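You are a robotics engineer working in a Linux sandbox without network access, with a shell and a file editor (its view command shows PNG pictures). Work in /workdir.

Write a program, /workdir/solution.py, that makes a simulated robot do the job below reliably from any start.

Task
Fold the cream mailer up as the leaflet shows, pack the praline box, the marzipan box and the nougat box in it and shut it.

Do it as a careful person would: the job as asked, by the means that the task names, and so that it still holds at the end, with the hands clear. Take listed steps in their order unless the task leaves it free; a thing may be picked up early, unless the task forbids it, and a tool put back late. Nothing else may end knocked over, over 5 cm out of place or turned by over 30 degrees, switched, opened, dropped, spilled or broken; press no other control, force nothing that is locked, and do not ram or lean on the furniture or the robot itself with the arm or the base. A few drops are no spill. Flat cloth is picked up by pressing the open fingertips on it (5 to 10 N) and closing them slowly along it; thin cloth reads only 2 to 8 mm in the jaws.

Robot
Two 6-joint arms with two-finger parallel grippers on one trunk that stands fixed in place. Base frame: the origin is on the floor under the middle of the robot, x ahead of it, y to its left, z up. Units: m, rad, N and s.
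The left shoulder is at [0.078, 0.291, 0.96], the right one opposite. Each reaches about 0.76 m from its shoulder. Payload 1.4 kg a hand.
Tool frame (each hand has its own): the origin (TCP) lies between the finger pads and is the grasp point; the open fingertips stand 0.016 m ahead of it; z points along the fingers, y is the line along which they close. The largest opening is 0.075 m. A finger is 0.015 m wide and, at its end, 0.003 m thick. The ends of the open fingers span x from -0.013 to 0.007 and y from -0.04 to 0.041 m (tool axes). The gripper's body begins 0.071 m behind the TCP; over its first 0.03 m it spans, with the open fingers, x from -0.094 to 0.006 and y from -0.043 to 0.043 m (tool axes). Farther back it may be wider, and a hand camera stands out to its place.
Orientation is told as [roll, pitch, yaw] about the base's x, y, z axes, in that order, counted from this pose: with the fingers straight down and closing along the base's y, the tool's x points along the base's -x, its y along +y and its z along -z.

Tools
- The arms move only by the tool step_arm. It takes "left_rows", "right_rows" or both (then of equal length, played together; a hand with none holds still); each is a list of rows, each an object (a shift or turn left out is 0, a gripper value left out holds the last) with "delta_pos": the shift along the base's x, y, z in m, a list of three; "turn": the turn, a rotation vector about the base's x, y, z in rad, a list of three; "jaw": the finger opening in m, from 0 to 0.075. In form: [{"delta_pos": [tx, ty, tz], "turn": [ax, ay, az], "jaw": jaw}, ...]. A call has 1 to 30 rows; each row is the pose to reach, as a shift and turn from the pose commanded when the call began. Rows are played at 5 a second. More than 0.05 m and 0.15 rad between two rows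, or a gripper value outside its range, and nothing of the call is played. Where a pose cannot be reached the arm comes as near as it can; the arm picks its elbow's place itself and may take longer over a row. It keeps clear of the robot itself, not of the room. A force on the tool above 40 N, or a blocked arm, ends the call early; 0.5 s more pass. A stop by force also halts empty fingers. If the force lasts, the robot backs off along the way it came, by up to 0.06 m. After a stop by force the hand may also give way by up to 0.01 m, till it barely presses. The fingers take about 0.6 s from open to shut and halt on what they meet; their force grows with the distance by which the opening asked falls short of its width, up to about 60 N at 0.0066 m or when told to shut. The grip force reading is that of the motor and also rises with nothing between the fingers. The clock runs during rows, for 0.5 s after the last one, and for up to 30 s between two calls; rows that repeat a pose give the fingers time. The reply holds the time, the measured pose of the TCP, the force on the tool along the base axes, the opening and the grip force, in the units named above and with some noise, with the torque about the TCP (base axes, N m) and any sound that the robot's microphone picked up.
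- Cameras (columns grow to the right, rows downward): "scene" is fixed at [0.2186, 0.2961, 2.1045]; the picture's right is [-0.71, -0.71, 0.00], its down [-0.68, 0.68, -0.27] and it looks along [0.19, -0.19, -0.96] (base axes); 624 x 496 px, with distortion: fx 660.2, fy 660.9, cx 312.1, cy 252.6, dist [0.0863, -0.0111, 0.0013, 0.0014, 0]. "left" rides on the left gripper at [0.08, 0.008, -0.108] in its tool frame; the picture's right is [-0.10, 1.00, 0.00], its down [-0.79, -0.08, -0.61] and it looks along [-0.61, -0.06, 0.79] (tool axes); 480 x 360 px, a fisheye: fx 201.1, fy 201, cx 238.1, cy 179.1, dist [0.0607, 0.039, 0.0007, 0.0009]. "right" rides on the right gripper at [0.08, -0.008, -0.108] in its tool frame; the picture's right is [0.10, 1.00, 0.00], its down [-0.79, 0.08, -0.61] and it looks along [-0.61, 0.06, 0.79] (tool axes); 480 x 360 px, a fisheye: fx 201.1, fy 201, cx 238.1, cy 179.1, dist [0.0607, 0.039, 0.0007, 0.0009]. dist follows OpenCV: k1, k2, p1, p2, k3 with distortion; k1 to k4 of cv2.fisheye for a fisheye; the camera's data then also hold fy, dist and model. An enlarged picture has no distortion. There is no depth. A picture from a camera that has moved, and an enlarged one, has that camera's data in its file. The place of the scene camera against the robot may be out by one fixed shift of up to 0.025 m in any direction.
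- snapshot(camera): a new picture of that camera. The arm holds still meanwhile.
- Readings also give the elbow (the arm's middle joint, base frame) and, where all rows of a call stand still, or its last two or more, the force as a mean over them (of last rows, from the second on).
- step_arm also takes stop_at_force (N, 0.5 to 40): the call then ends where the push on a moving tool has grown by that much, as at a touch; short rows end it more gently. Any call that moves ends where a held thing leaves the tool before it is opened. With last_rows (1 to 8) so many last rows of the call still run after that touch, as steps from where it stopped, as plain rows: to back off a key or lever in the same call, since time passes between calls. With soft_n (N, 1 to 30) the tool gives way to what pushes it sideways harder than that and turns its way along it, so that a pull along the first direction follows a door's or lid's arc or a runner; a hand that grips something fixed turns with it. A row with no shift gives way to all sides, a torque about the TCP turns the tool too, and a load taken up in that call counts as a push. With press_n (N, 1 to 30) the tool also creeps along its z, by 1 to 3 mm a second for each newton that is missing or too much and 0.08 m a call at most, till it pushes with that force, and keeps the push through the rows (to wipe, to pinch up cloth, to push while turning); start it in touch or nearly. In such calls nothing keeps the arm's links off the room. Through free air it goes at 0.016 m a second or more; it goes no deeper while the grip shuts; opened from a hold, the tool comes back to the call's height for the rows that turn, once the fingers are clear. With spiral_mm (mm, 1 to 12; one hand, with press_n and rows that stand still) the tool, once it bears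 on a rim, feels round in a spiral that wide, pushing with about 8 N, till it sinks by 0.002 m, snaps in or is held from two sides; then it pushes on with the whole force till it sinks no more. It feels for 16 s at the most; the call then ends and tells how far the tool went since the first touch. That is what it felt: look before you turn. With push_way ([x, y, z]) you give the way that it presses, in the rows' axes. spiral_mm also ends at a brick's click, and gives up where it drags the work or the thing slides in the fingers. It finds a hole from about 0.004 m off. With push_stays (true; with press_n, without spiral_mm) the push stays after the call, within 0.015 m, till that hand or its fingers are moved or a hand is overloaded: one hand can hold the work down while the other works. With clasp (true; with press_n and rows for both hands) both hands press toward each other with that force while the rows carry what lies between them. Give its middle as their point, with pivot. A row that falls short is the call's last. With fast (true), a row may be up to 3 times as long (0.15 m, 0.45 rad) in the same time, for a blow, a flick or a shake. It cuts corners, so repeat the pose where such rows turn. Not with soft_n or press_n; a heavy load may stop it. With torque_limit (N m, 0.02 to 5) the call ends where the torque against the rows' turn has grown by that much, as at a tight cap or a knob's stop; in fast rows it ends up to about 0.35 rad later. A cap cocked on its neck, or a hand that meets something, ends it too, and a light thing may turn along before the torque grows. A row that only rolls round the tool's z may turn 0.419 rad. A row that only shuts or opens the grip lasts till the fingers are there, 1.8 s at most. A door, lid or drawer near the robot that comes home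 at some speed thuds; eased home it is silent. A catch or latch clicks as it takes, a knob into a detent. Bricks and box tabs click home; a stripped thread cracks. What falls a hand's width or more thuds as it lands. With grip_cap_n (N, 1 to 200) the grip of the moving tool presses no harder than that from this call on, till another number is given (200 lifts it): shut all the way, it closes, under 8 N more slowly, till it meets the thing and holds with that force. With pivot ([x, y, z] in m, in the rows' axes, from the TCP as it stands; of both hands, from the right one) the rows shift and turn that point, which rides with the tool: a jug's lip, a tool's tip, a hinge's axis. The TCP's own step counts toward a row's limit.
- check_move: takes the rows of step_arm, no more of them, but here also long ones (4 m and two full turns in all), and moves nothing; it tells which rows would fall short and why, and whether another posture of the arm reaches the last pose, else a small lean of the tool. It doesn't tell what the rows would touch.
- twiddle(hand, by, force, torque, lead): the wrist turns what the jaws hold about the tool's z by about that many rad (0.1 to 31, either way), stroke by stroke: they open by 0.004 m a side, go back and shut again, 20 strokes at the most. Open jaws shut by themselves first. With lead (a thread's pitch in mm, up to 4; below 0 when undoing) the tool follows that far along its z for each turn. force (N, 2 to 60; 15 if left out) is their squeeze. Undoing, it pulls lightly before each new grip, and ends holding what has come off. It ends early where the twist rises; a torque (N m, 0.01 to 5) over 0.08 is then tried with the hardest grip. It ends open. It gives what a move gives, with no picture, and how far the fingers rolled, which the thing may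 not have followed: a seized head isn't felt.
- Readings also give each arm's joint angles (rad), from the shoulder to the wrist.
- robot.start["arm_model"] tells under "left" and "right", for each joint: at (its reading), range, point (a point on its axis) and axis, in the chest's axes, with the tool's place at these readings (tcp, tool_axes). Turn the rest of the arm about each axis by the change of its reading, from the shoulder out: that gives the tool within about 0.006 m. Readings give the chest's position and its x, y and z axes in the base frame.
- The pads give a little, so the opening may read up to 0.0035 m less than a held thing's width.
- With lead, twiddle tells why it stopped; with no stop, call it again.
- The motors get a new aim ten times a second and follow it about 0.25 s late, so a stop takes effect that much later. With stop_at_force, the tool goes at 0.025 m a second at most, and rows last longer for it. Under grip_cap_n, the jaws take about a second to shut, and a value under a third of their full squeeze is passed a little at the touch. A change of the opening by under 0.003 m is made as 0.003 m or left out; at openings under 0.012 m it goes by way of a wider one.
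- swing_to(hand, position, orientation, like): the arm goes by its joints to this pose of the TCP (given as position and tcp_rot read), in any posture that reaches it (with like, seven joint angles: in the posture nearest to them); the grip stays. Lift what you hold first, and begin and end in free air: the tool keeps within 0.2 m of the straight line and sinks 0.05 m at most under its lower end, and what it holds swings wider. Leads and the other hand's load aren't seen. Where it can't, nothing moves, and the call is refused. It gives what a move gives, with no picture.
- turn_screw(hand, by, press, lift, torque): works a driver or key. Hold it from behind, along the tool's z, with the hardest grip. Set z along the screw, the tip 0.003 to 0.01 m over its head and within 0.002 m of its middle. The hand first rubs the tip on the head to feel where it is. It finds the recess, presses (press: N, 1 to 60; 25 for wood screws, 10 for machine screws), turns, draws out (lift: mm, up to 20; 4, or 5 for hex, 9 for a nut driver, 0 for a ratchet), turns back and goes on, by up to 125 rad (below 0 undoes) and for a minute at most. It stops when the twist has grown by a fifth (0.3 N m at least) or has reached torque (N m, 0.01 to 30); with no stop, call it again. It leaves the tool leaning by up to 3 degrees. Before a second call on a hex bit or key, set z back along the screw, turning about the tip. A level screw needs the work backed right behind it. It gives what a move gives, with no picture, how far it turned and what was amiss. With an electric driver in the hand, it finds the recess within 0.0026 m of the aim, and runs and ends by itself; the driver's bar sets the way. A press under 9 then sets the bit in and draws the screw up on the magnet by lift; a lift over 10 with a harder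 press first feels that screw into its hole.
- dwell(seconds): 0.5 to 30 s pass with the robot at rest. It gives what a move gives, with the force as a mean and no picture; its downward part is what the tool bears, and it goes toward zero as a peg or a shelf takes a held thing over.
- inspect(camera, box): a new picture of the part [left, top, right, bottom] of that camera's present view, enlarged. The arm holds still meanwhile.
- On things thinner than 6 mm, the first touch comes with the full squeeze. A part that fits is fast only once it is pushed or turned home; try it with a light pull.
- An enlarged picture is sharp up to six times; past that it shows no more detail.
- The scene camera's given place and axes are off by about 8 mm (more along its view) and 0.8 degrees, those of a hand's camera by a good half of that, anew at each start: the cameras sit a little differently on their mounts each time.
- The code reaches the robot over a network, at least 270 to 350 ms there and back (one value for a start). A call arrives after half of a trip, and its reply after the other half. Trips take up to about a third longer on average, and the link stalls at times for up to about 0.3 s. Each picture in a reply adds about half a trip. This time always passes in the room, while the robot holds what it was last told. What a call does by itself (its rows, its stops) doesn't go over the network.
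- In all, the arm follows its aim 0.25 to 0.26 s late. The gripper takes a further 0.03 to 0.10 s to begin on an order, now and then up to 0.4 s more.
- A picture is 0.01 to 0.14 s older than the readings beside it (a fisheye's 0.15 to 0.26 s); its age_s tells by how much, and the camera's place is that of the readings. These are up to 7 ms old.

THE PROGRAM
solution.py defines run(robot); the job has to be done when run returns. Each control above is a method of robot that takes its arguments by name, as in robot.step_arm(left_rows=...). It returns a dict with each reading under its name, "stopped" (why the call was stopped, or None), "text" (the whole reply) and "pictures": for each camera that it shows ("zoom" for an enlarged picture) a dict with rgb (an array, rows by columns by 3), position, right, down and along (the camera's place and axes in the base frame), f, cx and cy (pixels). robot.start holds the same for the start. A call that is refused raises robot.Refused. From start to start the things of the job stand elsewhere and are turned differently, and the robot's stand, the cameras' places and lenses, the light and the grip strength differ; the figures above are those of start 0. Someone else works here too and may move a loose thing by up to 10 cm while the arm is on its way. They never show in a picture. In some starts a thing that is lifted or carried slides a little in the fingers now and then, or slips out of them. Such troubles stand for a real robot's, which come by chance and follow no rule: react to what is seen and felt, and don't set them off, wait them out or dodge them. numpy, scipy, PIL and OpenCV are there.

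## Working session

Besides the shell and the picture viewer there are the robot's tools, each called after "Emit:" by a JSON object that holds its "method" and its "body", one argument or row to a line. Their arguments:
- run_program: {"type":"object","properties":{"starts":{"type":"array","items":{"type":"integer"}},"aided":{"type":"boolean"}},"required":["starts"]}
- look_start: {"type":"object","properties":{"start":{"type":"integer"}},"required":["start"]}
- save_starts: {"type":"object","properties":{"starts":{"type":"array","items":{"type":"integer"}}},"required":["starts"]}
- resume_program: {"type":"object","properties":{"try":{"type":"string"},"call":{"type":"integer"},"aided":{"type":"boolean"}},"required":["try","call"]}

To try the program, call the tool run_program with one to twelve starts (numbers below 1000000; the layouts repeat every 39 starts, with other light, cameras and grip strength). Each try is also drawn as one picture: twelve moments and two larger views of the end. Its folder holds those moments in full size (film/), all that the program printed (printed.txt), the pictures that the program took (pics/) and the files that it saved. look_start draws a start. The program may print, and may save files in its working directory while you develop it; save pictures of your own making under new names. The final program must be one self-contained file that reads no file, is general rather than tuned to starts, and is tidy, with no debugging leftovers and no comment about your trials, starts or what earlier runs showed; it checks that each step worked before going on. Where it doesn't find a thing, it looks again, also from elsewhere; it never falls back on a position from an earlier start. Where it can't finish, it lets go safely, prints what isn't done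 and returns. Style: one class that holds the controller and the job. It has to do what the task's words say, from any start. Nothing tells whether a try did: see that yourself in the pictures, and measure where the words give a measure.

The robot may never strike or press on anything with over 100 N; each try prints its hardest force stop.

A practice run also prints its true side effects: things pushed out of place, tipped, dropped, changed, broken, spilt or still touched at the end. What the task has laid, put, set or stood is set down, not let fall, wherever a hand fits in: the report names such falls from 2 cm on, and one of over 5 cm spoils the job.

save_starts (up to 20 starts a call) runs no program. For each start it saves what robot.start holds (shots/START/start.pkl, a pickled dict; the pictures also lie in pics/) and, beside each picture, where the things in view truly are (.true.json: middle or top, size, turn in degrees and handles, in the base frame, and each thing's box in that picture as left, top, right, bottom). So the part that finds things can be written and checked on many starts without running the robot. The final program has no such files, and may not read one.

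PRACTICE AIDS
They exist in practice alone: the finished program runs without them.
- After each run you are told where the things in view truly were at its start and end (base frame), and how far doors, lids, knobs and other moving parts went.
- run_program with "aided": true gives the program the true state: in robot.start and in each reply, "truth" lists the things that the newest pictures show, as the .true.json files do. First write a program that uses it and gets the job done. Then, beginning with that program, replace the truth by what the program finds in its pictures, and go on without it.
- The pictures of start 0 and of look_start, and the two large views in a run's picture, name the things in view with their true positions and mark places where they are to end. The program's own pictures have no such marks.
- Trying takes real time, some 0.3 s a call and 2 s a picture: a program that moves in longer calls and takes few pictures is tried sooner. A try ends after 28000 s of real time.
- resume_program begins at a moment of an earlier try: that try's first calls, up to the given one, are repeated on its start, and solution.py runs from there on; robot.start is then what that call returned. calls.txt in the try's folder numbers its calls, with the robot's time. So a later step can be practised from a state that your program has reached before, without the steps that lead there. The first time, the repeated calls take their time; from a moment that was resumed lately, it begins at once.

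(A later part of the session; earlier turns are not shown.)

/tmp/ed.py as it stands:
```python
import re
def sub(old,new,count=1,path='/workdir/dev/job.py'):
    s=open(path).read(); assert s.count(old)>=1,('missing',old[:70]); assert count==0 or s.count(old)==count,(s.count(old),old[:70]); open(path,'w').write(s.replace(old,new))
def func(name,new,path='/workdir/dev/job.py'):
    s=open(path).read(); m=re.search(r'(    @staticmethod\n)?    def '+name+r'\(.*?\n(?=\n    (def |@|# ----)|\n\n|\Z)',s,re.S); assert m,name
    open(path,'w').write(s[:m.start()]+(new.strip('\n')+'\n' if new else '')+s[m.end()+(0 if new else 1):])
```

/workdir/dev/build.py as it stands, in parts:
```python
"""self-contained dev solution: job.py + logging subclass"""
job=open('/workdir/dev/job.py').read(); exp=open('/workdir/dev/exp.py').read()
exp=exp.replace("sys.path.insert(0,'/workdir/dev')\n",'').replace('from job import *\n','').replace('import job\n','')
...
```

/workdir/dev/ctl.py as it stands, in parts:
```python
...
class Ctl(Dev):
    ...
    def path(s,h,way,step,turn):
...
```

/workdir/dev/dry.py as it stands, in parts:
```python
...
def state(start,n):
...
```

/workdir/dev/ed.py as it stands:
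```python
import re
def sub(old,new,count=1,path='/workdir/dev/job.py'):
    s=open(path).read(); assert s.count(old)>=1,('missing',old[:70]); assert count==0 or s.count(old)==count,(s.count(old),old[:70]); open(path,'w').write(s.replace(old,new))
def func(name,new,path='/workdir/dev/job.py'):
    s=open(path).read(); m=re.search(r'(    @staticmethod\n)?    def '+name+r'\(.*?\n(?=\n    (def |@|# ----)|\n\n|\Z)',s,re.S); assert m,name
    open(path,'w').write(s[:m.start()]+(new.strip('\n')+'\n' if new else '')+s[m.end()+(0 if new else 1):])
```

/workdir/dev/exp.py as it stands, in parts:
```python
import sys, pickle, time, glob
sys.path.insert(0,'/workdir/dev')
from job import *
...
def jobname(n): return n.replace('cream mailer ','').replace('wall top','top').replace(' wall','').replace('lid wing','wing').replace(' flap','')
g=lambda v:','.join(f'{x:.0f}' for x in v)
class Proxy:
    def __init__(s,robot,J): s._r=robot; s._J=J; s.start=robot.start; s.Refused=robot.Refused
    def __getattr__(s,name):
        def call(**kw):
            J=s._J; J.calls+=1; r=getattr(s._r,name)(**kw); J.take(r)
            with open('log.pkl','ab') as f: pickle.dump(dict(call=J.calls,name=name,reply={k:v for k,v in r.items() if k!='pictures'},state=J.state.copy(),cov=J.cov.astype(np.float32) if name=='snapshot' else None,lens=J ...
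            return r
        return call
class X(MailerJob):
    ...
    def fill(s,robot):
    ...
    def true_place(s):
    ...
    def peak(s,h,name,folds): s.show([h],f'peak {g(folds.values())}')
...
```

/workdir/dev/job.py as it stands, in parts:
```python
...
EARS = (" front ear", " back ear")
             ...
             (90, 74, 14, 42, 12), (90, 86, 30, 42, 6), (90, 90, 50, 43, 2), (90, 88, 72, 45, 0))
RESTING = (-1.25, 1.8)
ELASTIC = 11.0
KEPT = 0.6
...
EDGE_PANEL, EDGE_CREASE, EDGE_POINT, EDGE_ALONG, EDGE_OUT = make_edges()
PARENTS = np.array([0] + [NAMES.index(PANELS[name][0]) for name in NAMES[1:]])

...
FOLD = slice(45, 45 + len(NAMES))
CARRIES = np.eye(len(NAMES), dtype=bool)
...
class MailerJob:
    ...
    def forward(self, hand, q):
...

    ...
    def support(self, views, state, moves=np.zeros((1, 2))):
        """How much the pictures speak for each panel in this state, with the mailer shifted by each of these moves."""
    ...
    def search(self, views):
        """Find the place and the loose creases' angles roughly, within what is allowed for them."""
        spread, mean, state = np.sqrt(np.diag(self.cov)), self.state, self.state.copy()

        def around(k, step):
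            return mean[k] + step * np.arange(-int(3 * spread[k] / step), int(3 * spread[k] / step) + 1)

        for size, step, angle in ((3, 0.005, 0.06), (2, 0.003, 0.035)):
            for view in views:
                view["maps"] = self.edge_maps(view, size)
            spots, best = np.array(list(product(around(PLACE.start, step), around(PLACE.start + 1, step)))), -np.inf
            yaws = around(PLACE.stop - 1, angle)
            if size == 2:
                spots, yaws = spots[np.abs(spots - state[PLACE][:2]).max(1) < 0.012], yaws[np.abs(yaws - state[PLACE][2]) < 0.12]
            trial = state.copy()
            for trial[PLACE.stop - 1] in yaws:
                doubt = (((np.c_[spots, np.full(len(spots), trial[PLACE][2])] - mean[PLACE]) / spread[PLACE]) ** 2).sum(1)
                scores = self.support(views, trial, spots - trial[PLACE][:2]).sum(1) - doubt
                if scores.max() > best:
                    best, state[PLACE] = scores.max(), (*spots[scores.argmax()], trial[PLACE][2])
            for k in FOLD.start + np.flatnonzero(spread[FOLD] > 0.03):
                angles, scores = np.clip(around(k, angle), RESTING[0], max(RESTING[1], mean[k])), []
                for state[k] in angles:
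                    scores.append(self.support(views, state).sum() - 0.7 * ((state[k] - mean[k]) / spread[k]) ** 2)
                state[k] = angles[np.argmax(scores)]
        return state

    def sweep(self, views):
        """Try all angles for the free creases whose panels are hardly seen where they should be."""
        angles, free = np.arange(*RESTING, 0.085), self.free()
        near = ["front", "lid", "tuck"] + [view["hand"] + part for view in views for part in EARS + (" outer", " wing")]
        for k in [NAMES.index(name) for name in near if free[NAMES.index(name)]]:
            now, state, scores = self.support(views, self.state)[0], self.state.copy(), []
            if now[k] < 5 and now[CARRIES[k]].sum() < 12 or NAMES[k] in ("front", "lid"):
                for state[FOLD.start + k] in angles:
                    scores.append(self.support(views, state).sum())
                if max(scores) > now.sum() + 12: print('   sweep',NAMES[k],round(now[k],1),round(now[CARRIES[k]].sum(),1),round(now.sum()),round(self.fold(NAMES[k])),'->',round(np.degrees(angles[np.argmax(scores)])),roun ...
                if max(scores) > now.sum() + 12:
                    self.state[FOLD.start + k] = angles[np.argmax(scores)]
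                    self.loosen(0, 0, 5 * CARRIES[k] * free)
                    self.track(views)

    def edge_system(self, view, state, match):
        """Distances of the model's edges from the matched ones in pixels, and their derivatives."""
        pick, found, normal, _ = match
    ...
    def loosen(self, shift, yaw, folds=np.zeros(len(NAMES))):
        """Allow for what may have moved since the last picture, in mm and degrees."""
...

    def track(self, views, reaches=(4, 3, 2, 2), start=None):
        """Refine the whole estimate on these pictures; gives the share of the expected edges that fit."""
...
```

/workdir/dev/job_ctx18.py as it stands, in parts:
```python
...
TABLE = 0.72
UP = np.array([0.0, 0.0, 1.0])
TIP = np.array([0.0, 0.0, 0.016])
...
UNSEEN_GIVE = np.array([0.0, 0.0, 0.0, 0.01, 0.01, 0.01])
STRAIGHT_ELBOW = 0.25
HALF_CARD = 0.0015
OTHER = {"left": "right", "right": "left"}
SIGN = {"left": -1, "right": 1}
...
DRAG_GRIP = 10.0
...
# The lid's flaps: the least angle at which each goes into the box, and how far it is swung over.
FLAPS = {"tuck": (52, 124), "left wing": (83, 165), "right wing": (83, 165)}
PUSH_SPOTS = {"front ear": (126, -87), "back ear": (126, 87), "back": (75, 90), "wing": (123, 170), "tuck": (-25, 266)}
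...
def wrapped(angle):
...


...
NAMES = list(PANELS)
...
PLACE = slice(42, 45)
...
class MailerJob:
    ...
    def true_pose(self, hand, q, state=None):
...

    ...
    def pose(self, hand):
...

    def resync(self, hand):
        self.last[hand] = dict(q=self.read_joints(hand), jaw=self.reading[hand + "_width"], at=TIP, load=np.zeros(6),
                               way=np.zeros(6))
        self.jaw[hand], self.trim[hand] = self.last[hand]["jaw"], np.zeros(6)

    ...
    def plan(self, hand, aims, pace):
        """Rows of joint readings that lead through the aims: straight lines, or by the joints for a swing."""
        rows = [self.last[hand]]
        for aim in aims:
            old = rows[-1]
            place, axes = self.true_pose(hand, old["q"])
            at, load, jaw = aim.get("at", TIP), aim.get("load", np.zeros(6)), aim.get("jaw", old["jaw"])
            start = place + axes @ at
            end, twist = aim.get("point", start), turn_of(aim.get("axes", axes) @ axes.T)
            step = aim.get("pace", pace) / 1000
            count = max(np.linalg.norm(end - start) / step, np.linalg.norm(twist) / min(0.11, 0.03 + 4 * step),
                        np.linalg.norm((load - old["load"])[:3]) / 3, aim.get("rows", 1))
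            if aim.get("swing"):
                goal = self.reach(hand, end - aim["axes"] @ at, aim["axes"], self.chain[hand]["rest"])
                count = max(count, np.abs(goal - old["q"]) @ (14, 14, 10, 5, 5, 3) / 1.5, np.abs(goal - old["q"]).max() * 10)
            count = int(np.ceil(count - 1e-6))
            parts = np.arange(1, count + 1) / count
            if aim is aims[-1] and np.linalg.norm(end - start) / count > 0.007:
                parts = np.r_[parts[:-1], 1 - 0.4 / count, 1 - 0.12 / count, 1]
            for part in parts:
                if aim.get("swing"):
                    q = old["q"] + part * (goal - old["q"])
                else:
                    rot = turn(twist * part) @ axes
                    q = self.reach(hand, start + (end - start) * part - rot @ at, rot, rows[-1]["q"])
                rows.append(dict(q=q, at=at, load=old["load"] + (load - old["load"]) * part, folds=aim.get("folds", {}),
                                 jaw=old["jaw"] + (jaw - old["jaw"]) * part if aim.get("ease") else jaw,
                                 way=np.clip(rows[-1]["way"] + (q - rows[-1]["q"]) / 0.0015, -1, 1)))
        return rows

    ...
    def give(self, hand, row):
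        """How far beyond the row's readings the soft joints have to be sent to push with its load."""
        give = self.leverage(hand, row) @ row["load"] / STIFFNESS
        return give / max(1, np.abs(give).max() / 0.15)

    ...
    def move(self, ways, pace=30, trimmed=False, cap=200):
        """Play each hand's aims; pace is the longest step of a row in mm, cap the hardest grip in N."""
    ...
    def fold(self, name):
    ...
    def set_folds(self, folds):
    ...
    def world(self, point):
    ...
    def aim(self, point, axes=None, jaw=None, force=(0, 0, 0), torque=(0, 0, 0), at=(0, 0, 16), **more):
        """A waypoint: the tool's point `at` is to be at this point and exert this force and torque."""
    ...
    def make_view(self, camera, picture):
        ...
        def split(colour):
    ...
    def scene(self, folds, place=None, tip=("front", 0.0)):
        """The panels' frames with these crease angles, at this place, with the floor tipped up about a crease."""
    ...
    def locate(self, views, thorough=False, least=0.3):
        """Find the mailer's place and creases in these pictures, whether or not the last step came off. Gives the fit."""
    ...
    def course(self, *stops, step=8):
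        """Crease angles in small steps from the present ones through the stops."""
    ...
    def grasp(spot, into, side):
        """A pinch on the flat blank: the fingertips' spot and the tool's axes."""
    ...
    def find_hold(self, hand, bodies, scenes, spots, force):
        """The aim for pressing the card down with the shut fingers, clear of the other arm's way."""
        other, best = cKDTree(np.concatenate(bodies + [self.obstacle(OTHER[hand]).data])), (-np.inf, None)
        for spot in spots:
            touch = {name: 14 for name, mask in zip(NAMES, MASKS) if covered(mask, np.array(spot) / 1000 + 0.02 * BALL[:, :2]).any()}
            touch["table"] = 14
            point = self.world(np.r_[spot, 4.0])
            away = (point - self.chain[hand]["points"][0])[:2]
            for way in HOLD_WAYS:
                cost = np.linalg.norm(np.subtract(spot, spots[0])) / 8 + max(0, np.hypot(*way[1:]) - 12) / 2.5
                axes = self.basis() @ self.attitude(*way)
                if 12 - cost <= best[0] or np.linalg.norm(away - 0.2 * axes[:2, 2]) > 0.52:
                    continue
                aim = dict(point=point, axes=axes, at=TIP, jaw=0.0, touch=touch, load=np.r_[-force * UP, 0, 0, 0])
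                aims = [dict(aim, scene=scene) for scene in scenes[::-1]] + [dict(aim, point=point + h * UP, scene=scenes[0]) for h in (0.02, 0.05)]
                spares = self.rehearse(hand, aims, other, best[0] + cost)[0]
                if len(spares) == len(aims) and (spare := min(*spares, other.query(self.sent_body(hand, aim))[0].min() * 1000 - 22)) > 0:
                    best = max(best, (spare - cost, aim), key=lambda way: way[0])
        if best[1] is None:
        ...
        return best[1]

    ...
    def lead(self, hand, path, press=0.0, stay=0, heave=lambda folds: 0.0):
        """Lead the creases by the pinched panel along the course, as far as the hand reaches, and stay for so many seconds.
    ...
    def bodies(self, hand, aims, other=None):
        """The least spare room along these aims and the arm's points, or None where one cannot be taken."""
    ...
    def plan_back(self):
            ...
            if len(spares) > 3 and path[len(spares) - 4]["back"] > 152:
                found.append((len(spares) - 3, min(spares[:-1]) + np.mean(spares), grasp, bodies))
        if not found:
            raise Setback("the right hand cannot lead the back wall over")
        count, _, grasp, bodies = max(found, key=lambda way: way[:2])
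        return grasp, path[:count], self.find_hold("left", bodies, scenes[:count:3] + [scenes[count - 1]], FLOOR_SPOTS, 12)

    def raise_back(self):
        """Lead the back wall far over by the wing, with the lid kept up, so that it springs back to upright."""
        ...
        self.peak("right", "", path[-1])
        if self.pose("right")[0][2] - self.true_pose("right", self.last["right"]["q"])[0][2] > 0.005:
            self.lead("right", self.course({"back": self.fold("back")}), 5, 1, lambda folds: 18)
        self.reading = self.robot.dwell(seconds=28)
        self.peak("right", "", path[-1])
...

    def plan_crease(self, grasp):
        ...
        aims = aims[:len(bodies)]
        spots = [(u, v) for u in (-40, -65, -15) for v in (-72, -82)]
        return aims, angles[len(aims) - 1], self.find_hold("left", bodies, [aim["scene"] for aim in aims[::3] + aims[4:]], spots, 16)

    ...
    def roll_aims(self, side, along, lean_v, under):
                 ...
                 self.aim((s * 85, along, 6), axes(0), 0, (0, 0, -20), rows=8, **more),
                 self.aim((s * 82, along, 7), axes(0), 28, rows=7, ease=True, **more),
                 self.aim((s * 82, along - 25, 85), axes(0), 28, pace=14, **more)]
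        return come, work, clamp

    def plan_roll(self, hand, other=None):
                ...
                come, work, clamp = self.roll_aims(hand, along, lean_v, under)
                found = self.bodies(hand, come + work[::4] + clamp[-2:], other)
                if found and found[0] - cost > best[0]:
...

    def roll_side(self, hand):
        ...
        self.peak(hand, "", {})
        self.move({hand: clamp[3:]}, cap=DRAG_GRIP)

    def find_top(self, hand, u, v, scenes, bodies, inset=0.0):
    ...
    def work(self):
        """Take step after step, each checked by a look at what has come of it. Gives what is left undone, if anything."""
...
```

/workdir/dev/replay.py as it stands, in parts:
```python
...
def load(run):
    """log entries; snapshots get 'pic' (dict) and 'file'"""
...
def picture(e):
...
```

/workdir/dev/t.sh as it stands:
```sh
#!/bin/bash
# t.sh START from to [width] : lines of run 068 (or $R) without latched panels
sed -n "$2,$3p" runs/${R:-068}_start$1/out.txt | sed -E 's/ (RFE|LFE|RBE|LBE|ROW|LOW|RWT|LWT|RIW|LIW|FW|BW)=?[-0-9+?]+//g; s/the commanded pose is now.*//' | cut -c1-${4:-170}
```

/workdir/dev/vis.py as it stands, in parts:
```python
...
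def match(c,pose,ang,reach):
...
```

```bash
cd /workdir; cat > /tmp/e1.py <<'EOF'
import sys; sys.path.insert(0,'/workdir/dev')
from ed import *
# wall-clock guard
sub("            J=s._J; J.calls+=1; r=getattr","            if time.time()-BEGAN>WALL: print('WALL'); raise SystemExit\n            J=s._J; J.calls+=1; r=getattr",path='/workdir/dev/exp.py')
sub("class Proxy:","BEGAN=time.time(); WALL=3600\nclass Proxy:",path='/workdir/dev/exp.py')
# strain
sub("STRAIGHT_ELBOW = 0.25\n","STRAIN = 0.15\nSTRAIGHT_ELBOW = 0.25\n")
sub("""at=TIP, load=np.zeros(6),
                               way=np.zeros(6))""","""at=TIP, load=np.zeros(6),
                               way=np.zeros(6), strain=STRAIN)""")
sub("""            start = place + axes @ at
""","""            start, strain = place + axes @ at, old.get("strain", STRAIN)
""")
sub("""                                 jaw=old["jaw"] + (jaw - old["jaw"]) * part if aim.get("ease") else jaw,
""","""                                 jaw=old["jaw"] + (jaw - old["jaw"]) * part if aim.get("ease") else jaw,
                                 strain=strain + (aim.get("strain", STRAIN) - strain) * part,
""")
sub("np.abs(give).max() / 0.15)","np.abs(give).max() / row.get(\"strain\", STRAIN))")
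sub("""        if self.pose("right")[0][2] - self.true_pose("right", self.last["right"]["q"])[0][2] > 0.005:
            self.lead("right", self.course({"back": self.fold("back")}), 5, 1, lambda folds: 18)
        self.reading""","""        self.bear_down("right")
        self.reading""")
sub("""    def raise_back(self):""","""    def bear_down(self, hand):
        \"\"\"Push on in short heaves, each harder than the last, till the hand has come down to its aim.\"\"\"
        place, axes = self.true_pose(hand, self.last[hand]["q"])
        stay = dict(point=place + axes @ TIP, axes=axes, load=self.last[hand]["load"] - np.r_[4 * UP, 0, 0, 0])
        for strain in (STRAIN, 0.2, 0.25, 0.3):
            if self.pose(hand)[0][2] > place[2] + 0.007:
                heave = dict(stay, load=stay["load"] * strain / STRAIN, strain=strain)
                self.move({hand: [dict(heave, rows=5), dict(heave, rows=4), dict(stay, rows=5), dict(stay, rows=2)]})
                self.peak(hand, "", {"strain": 100 * strain})

    def raise_back(self):""")
sub("found.append((len(spares) - 3, min(spares[:-1]) + np.mean(spares), grasp, bodies))","found.append((4 * len(spares) + min(spares[:-1]) + np.mean(spares) - 400 * grasp[0][1], len(spares) - 3, grasp, bodies))")
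sub("count, _, grasp, bodies = max(found, key=lambda way: way[:2])","_, count, grasp, bodies = max(found, key=lambda way: way[0])")
# crease
sub("""        spots = [(u, v) for u in (-40, -65, -15) for v in (-72, -82)]
        return aims, angles[len(aims) - 1], self.find_hold("left", bodies, [aim["scene"] for aim in aims[::3] + aims[4:]], spots, 16)""",
"""        spots, peak = [(u, v) for u in (-40, -65, -15) for v in (-72, -82)], angles[len(aims) - 1]
        scenes = [aim["scene"] for aim in aims[::3] + aims[4:]]
        scenes += [self.scene({"front": angle, "lid": self.fold("lid") + 10}, tip=("front", angle)) for angle in (peak - 12, peak)]
        return aims, peak, self.find_hold("left", bodies, scenes, spots, 16)""")
sub("max(0, np.hypot(*way[1:]) - 12) / 2.5\n","max(0, np.hypot(*way[1:]) - 12) / 2.5 + max(0, -SIGN[hand] * way[1]) / 8\n")
# roll
sub("""        self.move({hand: clamp[3:]}, cap=DRAG_GRIP)
""","""        place, axes = self.pose(hand)
        eased = dict(clamp[2], point=np.r_[clamp[2]["point"][:2], (place + axes @ TIP)[2]], load=np.zeros(6))
        self.move({hand: [dict(eased, rows=7), dict(eased, rows=2), dict(eased, jaw=0.028, rows=5, ease=True), clamp[3]]}, cap=DRAG_GRIP)
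""")
sub("""                 self.aim((s * 82, along, 7), axes(0), 28, rows=7, ease=True, **more),
                 self.aim((s * 82, along - 25, 85)""","""                 self.aim((s * 83, along - 25, 85)""")
sub("found = self.bodies(hand, come + work[::4] + clamp[-2:], other)","found = self.bodies(hand, come + work[::4] + [dict(clamp[1], jaw=0.028), clamp[3]], other)")
EOF
python3 /tmp/e1.py; for s in 0 5 7 19 28; do grep -A9 "rolling the" runs/068_start$s/out.txt | grep -B1 -A1 "F=.*,-[12][0-9]\.[0-9] " | grep peak | sed -E 's/ (RFE|LFE|RBE|LBE|FW|L|RLW|LLW|TF)=?[-0-9+?]+//g' | cut -c1-150; done
```

```text
#193 peak 90,88,72 668s r=61,-12,30 e=-2,3,6 r=1 F=1.2,0.1,-2.7 w=35   | 402,115,-90 ROW=89 RWT=98 RIW=52 BW=91
#194 peak  672s r=86,-13,25 e=1,3,15 r=0 F=-1.7,1.3,-12.0 w=9   | 402,115,-90 ROW=90 RWT=73 RIW=107 BW=91
#195 peak  676s r=88,-16,20 e=3,-1,14 r=0 F=-1.8,1.7,-26.2 w=9   | 402,115,-90 ROW=90 RWT=75 RIW=105 BW=91
#248 peak 90,88,72 836s l=-65,-15,24 e=-2,-0,0 r=0 F=-1.2,0.5,-2.3 w=35   | 404,109,-90 ROW=90 RWT=81 RIW=99 LOW=89 BW=89 LWT=98 LIW=60
#249 peak  839s l=-85,-16,21 e=-0,-1,10 r=1 F=0.8,3.5,-17.0 w=8   | 404,109,-90 ROW=90 RWT=81 RIW=99 LOW=90 BW=89 LWT=76 LIW=104
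#250 peak  844s l=-85,-18,3 e=0,-3,-3 r=1 F=-0.2,-0.3,-18.4 w=9  ['heard: click, click'] | 404,109,-90 ROW=90 RWT=81 RIW=99 LOW=90 BW=89 LWT=81 LIW=10
#225 peak 90,88,72 748s r=60,-2,29 e=-3,3,6 r=1 F=1.1,0.5,-3.5 w=35   | 394,151,-90 BW=91 RWT=98 RIW=54 ROW=90
#226 peak  752s r=85,-2,27 e=0,3,16 r=0 F=-1.5,1.5,-11.1 w=8   | 394,151,-90 BW=91 RWT=73 RIW=107 ROW=90
#227 peak  756s r=86,-4,5 e=1,1,-1 r=0 F=-0.0,-0.4,-19.1 w=9  ['heard: click, click'] | 394,151,-90 BW=91 RWT=82 RIW=98 ROW=90
#275 peak 90,88,72 906s l=-64,-13,25 e=-1,2,1 r=1 F=-1.5,-0.2,-1.0 w=35   | 396,100,-90 BW=91? LOW=89 LWT=98 LIW=57 RWT=82 RIW=97 ROW=90
#276 peak  910s l=-85,-14,22 e=-0,1,11 r=0 F=1.0,2.9,-16.0 w=8   | 396,101,-90 BW=91? LOW=90 LWT=70 LIW=110 RWT=82 RIW=97 ROW=90
#277 peak  914s l=-86,-16,3 e=-1,-1,-3 r=1 F=-0.1,-0.8,-17.0 w=9  ['heard: click, click'] | 396,101,-90 BW=91? LOW=90 LWT=81 LIW=99 RWT=82 RIW=97 ROW=
#223 peak 90,88,72 764s r=62,-13,30 e=-2,2,6 r=1 F=1.3,0.3,-2.9 w=35   | 388,113,-90 BW=89 ROW=89 RWT=98 RIW=52
#224 peak  768s r=86,-14,27 e=2,1,16 r=0 F=-1.4,1.5,-12.1 w=8   | 389,113,-90 BW=89 ROW=90 RWT=74 RIW=106
#225 peak  772s r=87,-14,4 e=2,1,-2 r=0 F=0.0,-0.5,-18.2 w=9  ['heard: click, click'] | 389,113,-90 BW=89 ROW=90 RWT=82 RIW=98
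#270 peak 90,88,72 917s l=-63,-14,25 e=0,1,2 r=0 F=-1.5,0.1,-1.5 w=35   | 391,111,-91 LIW=56 LWT=98 LOW=89 BW=89? ROW=90 RWT=82 RIW=97
#271 peak  921s l=-86,-14,23 e=-1,1,12 r=1 F=0.7,2.8,-16.2 w=8   | 392,111,-90 LIW=106 LWT=74 LOW=90 BW=89? ROW=90 RWT=82 RIW=97
#272 peak  925s l=-86,-15,3 e=-1,0,-2 r=1 F=-0.0,-0.9,-16.7 w=9  ['heard: click, click'] | 392,111,-90 LIW=99 LWT=81 LOW=90 BW=89? ROW=90 RWT=82 RIW=9
#197 peak 90,88,72 656s r=63,-14,28 e=0,1,4 r=0 F=1.2,0.3,-2.1 w=35   | 401,113,-89 BW=89 ROW=89 RWT=98 RIW=55
#198 peak  660s r=87,-15,26 e=2,0,15 r=1 F=-1.6,1.7,-12.1 w=9   | 401,113,-89 BW=89 ROW=90 RWT=75 RIW=105
#199 peak  664s r=88,-16,3 e=2,-1,-3 r=0 F=0.1,-0.4,-18.4 w=9  ['heard: click, click'] | 401,113,-89 BW=89 ROW=90 RWT=82 RIW=99
#250 peak 90,88,72 820s l=-64,-14,26 e=-1,1,2 r=0 F=-1.2,0.4,-2.9 w=35   | 401,104,-91 LOW=89 LWT=98 LIW=57 BW=89? ROW=90 RWT=82 RIW=98
#251 peak  824s l=-86,-15,21 e=-1,0,10 r=1 F=1.3,2.9,-16.8 w=9   | 402,105,-90 LOW=90 LWT=75 LIW=106 BW=89? ROW=90 RWT=82 RIW=98
#252 peak  829s l=-87,-16,2 e=-2,-1,-4 r=1 F=-0.1,-0.9,-17.0 w=9  ['heard: click, click'] | 402,105,-90 LOW=90 LWT=82 LIW=98 BW=89? ROW=90 RWT=82 RIW=
#194 peak 90,88,72 662s r=61,-12,30 e=-2,3,6 r=1 F=0.7,0.5,-4.3 w=35   | 393,198,-90 ROW=90 BW=88 RWT=98 RIW=56
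#195 peak  666s r=84,-13,27 e=-1,2,16 r=1 F=-1.7,1.2,-12.3 w=9   | 393,197,-90 ROW=90 BW=86 RWT=70 RIW=110
#196 peak  671s r=86,-14,22 e=1,1,16 r=1 F=-1.6,1.2,-25.0 w=9   | 393,197,-90 ROW=90 BW=86 RWT=79 RIW=102
#267 peak 90,88,72 870s l=-62,-12,25 e=1,3,2 r=1 F=-2.0,-0.7,0.5 w=35  ['stops so far: 1, the hardest at 116 N'] | 386,109,-90 ROW=90 BW=89? RWT=81 RI
#268 peak  874s l=-86,-12,24 e=-1,3,13 r=1 F=1.1,2.1,-16.2 w=8  ['stops so far: 1, the hardest at 116 N'] | 387,109,-90 ROW=90 BW=89? RWT=81 RIW=98 LO
#269 peak  878s l=-86,-12,4 e=-1,3,-2 r=1 F=-0.1,-1.3,-15.3 w=9  ['heard: click, click', 'stops so far: 1, the hardest at 116 N'] | 387,109,-90 ROW=90
```

```bash
cd /workdir; python3 - <<'EOF'
import sys; sys.path.insert(0,'/workdir/dev')
from ed import *
sub("""np.r_[clamp[2]["point"][:2], (place + axes @ TIP)[2]]""","""np.r_[clamp[2]["point"][:2], max((place + axes @ TIP)[2], TABLE + 0.007)]""")
EOF
cat > dev/ldata.py <<'EOF'
"""dataset of locate calls -> /tmp/ldata.pkl"""
import sys,re; sys.path.insert(0,'/workdir/dev')
from see import *
D=[]
for run in sys.argv[1:]:
  for d in sorted(glob.glob(f'/workdir/runs/{run}_start*')):
    if not glob.glob(d+'/log.pkl'): continue
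    out=open(d+'/out.txt').read().split('\n')
    d,L=load(d.split('/')[-1]); n=0; by={e['call']:e for e in L}
    for i,l in enumerate(out):
        m=re.match(r'#(\d+) ([lr]+) fit',l)
        if not m: continue
        c=int(m[1]); es=[by[k] for k in range(c-len(m[2])+1,c+1)]; e=es[-1]
        if e['T']['cream mailer']['tilt']>20: continue
        a={k:v for k,v in e['all'].items()}
        fresh=set().union(*[{t['name'] for t in x['reply'].get('truth',[])} for x in es])
        J=X.__new__(X); J.fill(None); J.__dict__.update(a)
        h=es[-1]['cam']; far=np.linalg.norm(J.pose(h)[0]-J.world(np.array([0,30,40])))
        thorough=len(es)==2 or out[i+1].startswith('==') or (far>0.2 and J.reading[h+'_width']>0.07 and not e['tag'].startswith('shut'))
        D.append(dict(run=d.split('/')[-1],call=c,tag=e['tag'],all=a,pics=[(x['cam'],picture(x)) for x in es],fresh=fresh,thorough=thorough,line=l)); n+=1
    print(d.split('/')[-1],n,end='; ')
pickle.dump(D,open('/tmp/ldata.pkl','wb'))
EOF
cat > dev/ltest.py <<'EOF'
"""ltest.py 'expr on e' [v]: replay logged locates with the present code"""
import sys; sys.path.insert(0,'/workdir/dev')
from see import *
import copy, multiprocessing, io, contextlib
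D=pickle.load(open('/tmp/ldata.pkl','rb'))
def job_of(e):
    J=X.__new__(X); J.fill(None); J.__dict__.update(copy.deepcopy(e['all'])); return J,[J.make_view(c,p) for c,p in e['pics']]
def one(i):
    e=D[i]; J,views=job_of(e); prior={n:J.fold(n) for n in NAMES}; t=time.process_time()
    with contextlib.redirect_stdout(io.StringIO()): fit=MailerJob.locate(J,views,e['thorough'],0.5 if e['thorough'] else 0.3)
    err={jobname(n):(t_['now'],prior[jobname(n)],J.fold(jobname(n))) for n,t_ in J.T.items() if 'now' in t_ and n in e['fresh'] and jobname(n) not in J.latched}
    d=J.state[PLACE]-J.true_place(); d[2]=wrapped(d[2])
    return i,fit,err,d*[1000,1000,57.3],time.process_time()-t
if __name__=='__main__':
    cv2.setNumThreads(1)
    idx=[i for i,e in enumerate(D) if eval(sys.argv[1])]; bad=Counter()
    with multiprocessing.Pool(2) as p: R=p.map(one,idx)
    for i,fit,err,d,t in R:
        e=D[i]; wrong={n:v for n,v in err.items() if abs(v[2]-v[0])>9 and not n.endswith(('top','inner'))}
        for n in wrong: bad[('look ' if e['thorough'] else 'glance ')+n]+=1
        if (wrong and (e['thorough'] or len(sys.argv)>2)) or (len(sys.argv)>2 and sys.argv[2]=='vv'): print(i,e['run'][4:],e['call'],e['tag'][:18],'LOOK' if e['thorough'] else 'gl',''.join(c[0] for c,_ in e['pics']),f'{fit:.2f}',' '.join(f'{n}:T{v[0]:.0f} p{v[1]:.0f} e{v[2]:.0f}' for n,v in wrong.items()))
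    print(len(R),dict(bad),'cpu',np.mean([r[-1] for r in R]).round(1))
EOF
export OMP_NUM_THREADS=1; time python3 dev/ldata.py 068; time python3 dev/ltest.py 'len(e["all"]["latched"])>10 and e["tag"].startswith(("fold","shut"))'
```

```text
068_start0 54; 068_start12 33; 068_start15 48; 068_start19 37; 068_start24 77; 068_start28 51; 068_start3 0; 068_start33 68; 068_start37 20; 068_start5 64; 068_start7 54; 068_start9 33; 50 start0 427 folding the tuck LOOK rl 0.74 tuck:T71 p26 e-72
51 start0 431 folding the tuck LOOK lr 0.76 tuck:T71 p-72 e-76
52 start0 435 folding the tuck LOOK rl 0.78 tuck:T71 p-76 e-76
53 start0 439 folding the tuck LOOK rl 0.76 tuck:T71 p-76 e-75
240 start24 538 folding the right  LOOK lr 0.77 tuck:T69 p73 e-39 right wing:T94 p92 e56
242 start24 548 folding the tuck LOOK lr 0.66 tuck:T69 p-39 e-37 right wing:T94 p56 e62
244 start24 560 folding the tuck LOOK rl 0.69 tuck:T69 p-35 e-36 right wing:T94 p59 e62
246 start24 572 folding the tuck LOOK rl 0.71 tuck:T69 p-36 e-35 right wing:T94 p57 e62
248 start24 584 folding the tuck LOOK rl 0.71 tuck:T69 p-37 e-36 right wing:T94 p60 e62
296 start28 413 folding the tuck LOOK rl 0.67 tuck:T77 p18 e-46
297 start28 417 folding the tuck LOOK rl 0.67 tuck:T77 p-46 e-44
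298 start28 421 folding the tuck LOOK rl 0.67 tuck:T77 p-44 e-44
299 start28 425 folding the tuck LOOK rl 0.67 tuck:T77 p-44 e-43
355 start33 463 folding the tuck LOOK rl 0.73 right wing:T-23 p-1 e-1
357 start33 473 folding the tuck LOOK lr 0.76 right wing:T-23 p-1 e-1
359 start33 485 folding the tuck LOOK rl 0.72 right wing:T-23 p-2 e-1
361 start33 496 folding the tuck LOOK lr 0.76 right wing:T-23 p-2 e-1
363 start33 508 folding the tuck LOOK rl 0.72 right wing:T-23 p-2 e-2
365 start33 518 folding the tuck LOOK lr 0.77 right wing:T-23 p-2 e-2
367 start33 530 folding the tuck LOOK rl 0.73 right wing:T-23 p-2 e-2
451 start5 521 shutting the lid LOOK rl 0.76 right wing:T112 p100 e100
500 start7 409 folding the tuck LOOK rl 0.67 tuck:T71 p105 e109
502 start7 423 folding the right  LOOK lr 0.65 tuck:T71 p109 e-73
503 start7 427 folding the tuck LOOK rl 0.71 tuck:T71 p-73 e-72
504 start7 431 folding the tuck LOOK rl 0.70 tuck:T71 p-72 e-72
505 start7 435 folding the tuck LOOK rl 0.70 tuck:T71 p-72 e-72
70 {'glance tuck': 8, 'look tuck': 18, 'look right wing': 13, 'glance right wing': 7} cpu 0.6
real	0m15.583s
user	0m9.385s
sys	0m4.148s

real	0m21.585s
user	0m38.476s
sys	0m2.028s
```

```bash
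cd /workdir; export OMP_NUM_THREADS=1; (time python3 dev/ltest.py 'not e["tag"].startswith(("fold","shut")) and e["run"] not in ("068_start12","068_start37")' v) > /tmp/l_old.txt 2>&1; tail -5 /tmp/l_old.txt
python3 - <<'EOF'
import sys; sys.path.insert(0,'/workdir/dev')
from ed import *
sub("RESTING = (-1.25, 1.8)\n","""# How far backward a crease can rest, and how far forward.
LEAST_ANGLES = {"tuck": -15, "wing": -30, "lid": -48, "back ear": -55}
MOST_ANGLE = 1.85
""")
sub("PARENTS = np.array([0]","LEAST = np.radians([LEAST_ANGLES.get(name.removeprefix(\"left \").removeprefix(\"right \"), -6) for name in NAMES])\nPARENTS = np.array([0]")
sub("""                angles, scores = np.clip(around(k, angle), RESTING[0], max(RESTING[1], mean[k])), []
                for state[k] in angles:
                    scores.append(self.support(views, state).sum() - 0.7 * ((state[k] - mean[k]) / spread[k]) ** 2)
""","""                angles, scores = np.unique(np.clip(around(k, angle), min(LEAST[k - FOLD.start], mean[k]), max(MOST_ANGLE, mean[k]))), []
                for state[k] in angles:
                    off = (state[k] - mean[k]) ** 2
                    scores.append(self.support(views, state).sum() - 0.7 * off / spread[k] ** 2 - min(90 * off, 9))
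""")
func("sweep",'''
    def sweep(self, views):
        """Try all angles for the lid's free creases, and for others whose panels are hardly seen where they should be."""
        free, boxed = self.free(), "back" in self.latched
        near = ["front", "lid", "tuck"] + [view["hand"] + part for view in views for part in EARS + (" outer", " wing")]
        for k in [NAMES.index(name) for name in near if free[NAMES.index(name)]]:
            now, state, scores = self.support(views, self.state)[0], self.state.copy(), []
            angles = np.arange(LEAST[k], MOST_ANGLE, 0.055 if boxed else 0.085)
            if now[k] < 5 and now[CARRIES[k]].sum() < 12 or NAMES[k] in ("front", "lid") or boxed and CARRIES[NAMES.index("lid"), k]:
                for state[FOLD.start + k] in angles:
                    scores.append(self.support(views, state).sum())
                if max(scores) > now.sum() + (7 if boxed else 12):
                    print('   sweep',NAMES[k],round(now[k],1),round(self.fold(NAMES[k])),'->',round(np.degrees(angles[np.argmax(scores)])),round(max(scores)-now.sum(),1))
                    self.state[FOLD.start + k] = angles[np.argmax(scores)]
                    self.loosen(0, 0, 5 * CARRIES[k] * free)
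                    self.track(views)
''')
EOF
grep -n RESTING dev/job.py; python3 dev/ltest.py 'len(e["all"]["latched"])>10 and e["tag"].startswith(("fold","shut"))' v
```

```text
416 {'look right front ear': 1, 'look lid': 2, 'look left outer': 4, 'look right wing': 12, 'glance right wing': 14, 'look back': 1} cpu 0.7

real	2m33.222s
user	4m33.134s
sys	0m7.923s
51 start0 431 folding the tuck LOOK lr 0.76 tuck:T71 p-72 e-76
52 start0 435 folding the tuck LOOK rl 0.78 tuck:T71 p-76 e-76
53 start0 439 folding the tuck LOOK rl 0.76 tuck:T71 p-76 e-75
241 start24 540 folding the tuck gl l 0.63 tuck:T69 p-39 e-39
242 start24 548 folding the tuck LOOK lr 0.67 tuck:T69 p-39 e-38 right wing:T94 p56 e62
243 start24 550 folding the tuck gl r 0.74 tuck:T69 p-37 e-35 right wing:T94 p62 e59
244 start24 560 folding the tuck LOOK rl 0.69 right wing:T94 p59 e62
245 start24 562 folding the tuck gl r 0.73 tuck:T69 p-36 e-38 right wing:T94 p62 e59
246 start24 572 folding the tuck LOOK rl 0.71 tuck:T69 p-36 e-35 right wing:T94 p57 e62
247 start24 574 folding the tuck gl r 0.74 tuck:T69 p-35 e-36 right wing:T94 p62 e60
248 start24 584 folding the tuck LOOK rl 0.71 tuck:T69 p-37 e-36 right wing:T94 p60 e62
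297 start28 417 folding the tuck LOOK rl 0.67 tuck:T77 p-46 e-44
298 start28 421 folding the tuck LOOK rl 0.67 tuck:T77 p-44 e-44
299 start28 425 folding the tuck LOOK rl 0.67 tuck:T77 p-44 e-43
354 start33 453 folding the tuck gl r 0.63 right wing:T-20 p-2 e-1
358 start33 475 folding the tuck gl r 0.64 right wing:T-23 p-1 e-2
362 start33 498 folding the tuck gl r 0.63 right wing:T-23 p-1 e-2
366 start33 520 folding the tuck gl r 0.62 right wing:T-23 p-2 e-2
451 start5 521 shutting the lid LOOK rl 0.76 right wing:T112 p100 e100
501 start7 412 folding the right  gl l 0.88 tuck:T71 p109 e109
503 start7 427 folding the tuck LOOK rl 0.70 tuck:T71 p-73 e-72
504 start7 431 folding the tuck LOOK rl 0.70 tuck:T71 p-72 e-72
505 start7 435 folding the tuck LOOK rl 0.70 tuck:T71 p-72 e-72
70 {'look tuck': 12, 'glance tuck': 5, 'look right wing': 5, 'glance right wing': 7} cpu 0.7
```

```bash
cd /workdir; export OMP_NUM_THREADS=1; cat > dev/ltest2.py <<'EOF'
"""looks in the flaps phase with priors right, or wrong in one crease"""
import sys; sys.path.insert(0,'/workdir/dev')
from ltest import *
def two(a):
    i,name=a; e=D[i]; J,views=job_of(e); rng=np.random.default_rng(i)
    T={jobname(n):t['now'] for n,t in J.T.items() if 'now' in t and jobname(n) not in J.latched}
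    for n,v in T.items(): J.set_folds({n:v+rng.normal()*5*(abs(v)>8)})
    J.seen=J.state[FOLD].copy()
    if name and name.startswith('+'):   # just swung, as predicted
        name=name[1:]
        if T[name]<40: return None
        J.seen[NAMES.index(name)]=0
    elif name:
        if T[name]>40: J.set_folds({name:rng.uniform(0,35)}); J.seen=J.state[FOLD].copy()
        else: J.set_folds({name:70 if name=='tuck' else 92})
    prior={n:J.fold(n) for n in T}
    with contextlib.redirect_stdout(io.StringIO()): fit=MailerJob.locate(J,views,e['thorough'],0.5 if e['thorough'] else 0.3)
    return i,a[1],{n:(v,prior[n],J.fold(n)) for n,v in T.items()}
if __name__=='__main__':
    cv2.setNumThreads(1)
    idx=[i for i,e in enumerate(D) if len(e["all"]["latched"])>10 and e["tag"].startswith(("fold","shut"))]
    F=('tuck','left wing','right wing')
    jobs=[(i,n) for i in idx for n in ('',*['+'+f for f in F])+(F if D[i]['thorough'] else ())]
    with multiprocessing.Pool(2) as p: R=[r for r in p.map(two,jobs) if r]
    tot=Counter(); bad=Counter(); E={}
    for i,name,err in R:
        e=D[i]; key=('L' if e['thorough'] else 'g')+name; tot[key]+=1; wrong={n:v for n,v in err.items() if abs(v[2]-v[0])>13}
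        if e['thorough'] and not name:
            for n,v in err.items():
                if abs(v[0])>10: E.setdefault(n,[]).append(round(v[2]-v[0]))
        if wrong: bad[key]+=1; print(i,e['run'][4:],e['call'],key,' '.join(f'{n}:T{v[0]:.0f} p{v[1]:.0f} e{v[2]:.0f}' for n,v in wrong.items()))
    print({k:(bad[k],v) for k,v in tot.items()}); print(E)
EOF
time python3 dev/ltest2.py
```

```text
239 start24 522 g+left wing left wing:T90 p89 e2
240 start24 538 Lright wing right wing:T94 p18 e57
242 start24 548 L right wing:T94 p89 e62
242 start24 548 L+tuck right wing:T94 p89 e62
242 start24 548 L+left wing right wing:T94 p89 e62
242 start24 548 L+right wing right wing:T94 p89 e62
242 start24 548 Ltuck right wing:T94 p89 e62
242 start24 548 Lleft wing right wing:T94 p89 e62
242 start24 548 Lright wing right wing:T94 p13 e62
243 start24 550 g+right wing right wing:T94 p88 e60
244 start24 560 L right wing:T94 p96 e62
244 start24 560 L+tuck right wing:T94 p96 e62
244 start24 560 L+left wing right wing:T94 p96 e62
244 start24 560 L+right wing right wing:T94 p96 e62
244 start24 560 Ltuck right wing:T94 p96 e62
244 start24 560 Lleft wing right wing:T94 p96 e63
244 start24 560 Lright wing right wing:T94 p9 e63
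246 start24 572 L right wing:T94 p102 e63
246 start24 572 L+tuck right wing:T94 p102 e63
246 start24 572 L+left wing right wing:T94 p102 e63
246 start24 572 L+right wing right wing:T94 p102 e63
246 start24 572 Ltuck right wing:T94 p102 e63
246 start24 572 Lleft wing right wing:T94 p102 e63
246 start24 572 Lright wing right wing:T94 p27 e63
248 start24 584 L right wing:T94 p95 e63
248 start24 584 L+tuck right wing:T94 p95 e63
248 start24 584 L+left wing right wing:T94 p95 e63
248 start24 584 L+right wing right wing:T94 p95 e63
248 start24 584 Ltuck right wing:T94 p95 e62
248 start24 584 Lleft wing right wing:T94 p95 e63
248 start24 584 Lright wing right wing:T94 p27 e63
451 start5 521 L+left wing left wing:T90 p85 e70
451 start5 521 Ltuck lid:T82 p85 e41 left wing:T90 p85 e103 tuck:T97 p19 e68
451 start5 521 Lleft wing left wing:T90 p19 e74
451 start5 521 Lright wing right wing:T112 p19 e74
{'g': (0, 38), 'L': (4, 32), 'Ltuck': (5, 32), 'Lleft wing': (5, 32), 'Lright wing': (6, 32), 'g+tuck': (0, 18), 'L+tuck': (4, 22), 'L+left wing': (5, 22), 'g+left wing': (1, 13), 'L+right wing': (4, 7), 'g+right wing': (1, 8)}
{'lid': [-1, 2, 2, 2, 2, -1, 1, 1, 1, 1, 1, 1, 1, 2, 2, 2, 0, 0, 0, 0, 0, 0, 0, 2, 1, 2, -1, 1, 1, 1, 1, 1], 'left wing': [1, 1, 0, 1, 0, 0, 0, 0, 0, 0, 0, 0, 0, 0, 1, 0, -5, 0, 0, 0, 0, 0], 'tuck': [-5, -1, -1, -1, -5, -5, 6, 6, 4, -5, -3, -4, -4, -4, -5, -3, -10, -1, -1, -1, -1, -1], 'right wing': [-3, -32, -31, -31, -31, 0, 0, 1, 0, 0, 0, 11, -1, 3]}
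real	2m13.866s
user	3m59.712s
sys	0m4.247s
```

```bash
cd /workdir; python3 dev/see.py 068_start24 t 547 548; dev/t.sh 24 118 150 150 | grep -v "^swing"
```

```text
#414 r fit86 413,127,-86 e0,5,1 L-22-2 RLW8-2
   inside 61 442 -38,-29,-22
#418 rl fit77 413,127,-86 e0,7,1 L-22-1 RLW8-1
== #418 1330s packing the marzipan box
nou 0.86/0.76 mar 0.98/0.76 marzipan box (180, 27, 0, 0) -9
mar 0.94/0.61 #429 peak  1354s r=311,54,18 e=1,-1,-1 r=0 F=-0.2,-0.2,3.4 w=40   | 413,127,-86 L=-22 RLW=8
#432 r fit79 420,130,-81 e-3,6,1 L-22-3 RLW6-1
#436 peak  1370s r=47,5,15 e=1,1,1 r=0 F=0.1,0.3,0.7 w=40   | 420,130,-81 L=-22 RLW=6
#439 r fit82 420,130,-81 e-1,5,1 L-22-2 RLW6-1
   inside 64 442 -45,-44,-43
#443 rl fit78 420,130,-81 e-0,7,1 L-22-1 RLW6-2
== #443 1384s packing the nougat box
nou 0.90/0.79 nougat box (180, 27, 0, 0) 0
nou 0.87/0.71 #454 peak  1407s r=355,-50,17 e=2,-1,-2 r=0 F=-0.7,-0.6,5.7 w=37   | 420,130,-81 L=-22 RLW=6?
#457 r fit80 420,130,-81 e-4,7,1 L-22-3 RLW6-2?
#464 peak  1428s r=-1,3,28 e=-1,-1,16 r=0 F=-0.8,1.5,-1.4 w=37   | 420,130,-81 L=-22? RLW=6?
#467 r fit80 420,130,-81 e-1,5,1 L-22-2 RLW6-2
   inside 62 442 11,15,19
#471 rl fit78 420,130,-81 e0,6,1 L-22-1 RLW6-2
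== #471 1443s folding the tuck
#473 l fit51 420,130,-81 e-1,6,1 L-22-1 RLW6-2?
#481 lr fit78 384,87,-90 e1,5,1 L-22-1 RLW6-1
flaps lid -18 [ 68. 161.   0.] [-1.  -0.2  0. ]
#483 r fit58 384,87,-90 e-3,3,0 L-22+1 RLW6-1
#488 l fit75 385,87,-91 e1,4,1 L-18-0 RLW1+4
#497 peak 124 1525s l=23,42,153 e=-2,1,0 r=0 F=1.3,0.1,-3.1 w=0   | 383,87,-90 L=-18 TF=130 RLW=2
#501 l fit75 384,87,-90 e0,6,1 L-18+1 TF71-5 RLW2+4
#507 peak 165 1558s l=-34,55,120 e=-1,1,0 r=0 F=-0.0,0.9,0.4 w=0   | 383,87,-90 LLW=170 L=-18 TF=71 RLW=2
#515 rl fit76 385,87,-90 e0,7,1 LLW90+1 L-22+1 TF71-5 RLW2+3
== #515 1580s folding the right wing
flaps tuck -21.33399314511284 [-24.7 260.7   0. ] [ 0.3 -1.   0. ]
```

View /tmp/m.png

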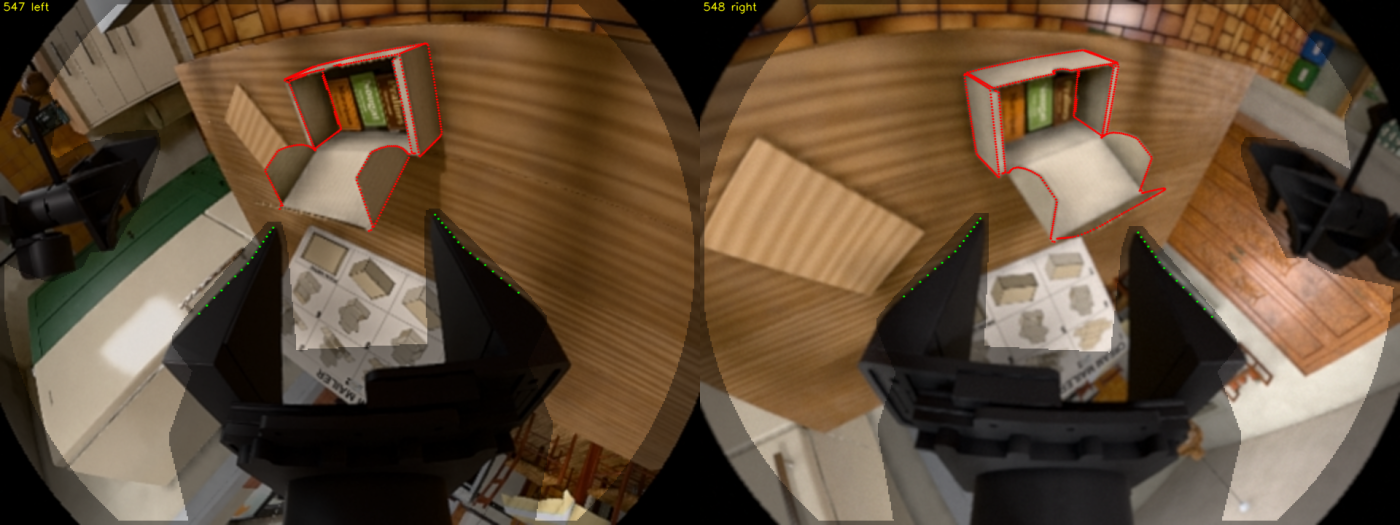

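```bash
cd /workdir; sed -n '/def edges_in_sight/,/def edge_maps/p' dev/job.py
```

```text
    def edges_in_sight(self, view, state, every=1):
        """Which edges the picture should show, their places, and their pixels and outward directions in it."""
        rots, shifts = self.frames(state)
        pick = np.arange(0, len(EDGE_PANEL), every)
        points, along, out, real = self.edge_points(rots, shifts, view["place"], pick)
        met = self.crossings(rots, shifts, view["place"], points)
        cut = np.flatnonzero(~EDGE_CREASE[pick])
        met[EDGE_PANEL[pick[cut]], cut] = np.inf
        seen = project(view, points)
        tangent = project(view, points + 0.001 * along) - seen
        normal = unit(tangent[:, ::-1] * (1, -1))
        side = ((project(view, points + 0.001 * out) - seen) * normal).sum(1)
        good = real & (met.min(0) > 0.998) & ((np.abs(side) > 0.06) | EDGE_CREASE[pick])
        normal[side < 0] *= -1
        return pick[good], points[good], seen[good], normal[good]

    @staticmethod
    def pixel_values(image, pixels, *index):
        rows, cols = image.shape[-2:]
        return image[index + (np.clip(pixels[..., 1] + 0.5, 0, rows - 1).astype(int), np.clip(pixels[..., 0] + 0.5, 0, cols - 1).astype(int))]

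    def match_edges(self, view, state, reach):
        """The pixels at which the expected edges are found, along their normals, and how many were looked for."""
        pick, _, seen, normal = self.edges_in_sight(view, state)
        free = self.pixel_values(view["free"], seen) > 0
        pick, seen, normal = pick[free], seen[free], normal[free]
        if len(pick) == 0:
            return pick, seen, normal, 0
        steps = np.arange(-reach - 2, reach + 2.1, 0.5)
        pixels = seen[:, None] + steps[:, None] * normal[:, None]
        line = sum(sample(view["smooth"], pixels + d * normal[:, None, ::-1] * (1, -1)) for d in (-1.2, 0, 1.2)) / 3
        blue, steps, index = line[..., 2], steps[2:-2], np.arange(len(pick))
        drop = blue[:, :-4] - blue[:, 4:]
        strength = np.maximum(drop, -0.5 * drop) / (np.maximum(blue[:, :-4], blue[:, 4:]) + 15) * self.pixel_values(view["free"], pixels[:, 2:-2])
        best = np.clip(np.argmax(strength * np.exp(-0.5 * (steps / (reach + 1)) ** 2), 1), 1, len(steps) - 2)
        drop *= np.sign(drop[index, best])[:, None]
        for _ in range(2):
            best = np.clip(best + np.argmax([drop[index, best + d] for d in (-1, 0, 1)], 0) - 1, 1, len(steps) - 2)
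        a, b, c = (drop[index, best + d] for d in (-1, 0, 1))
        offset = steps[best] + 0.5 * np.clip(0.5 * (a - c) / np.minimum(a - 2 * b + c, -1e-3), -1, 1)
        good = strength[index, best] > 0.07
        return pick[good], (seen + offset[:, None] * normal)[good], normal[good], len(pick)

    @staticmethod
    def edge_maps(view, spread):
```

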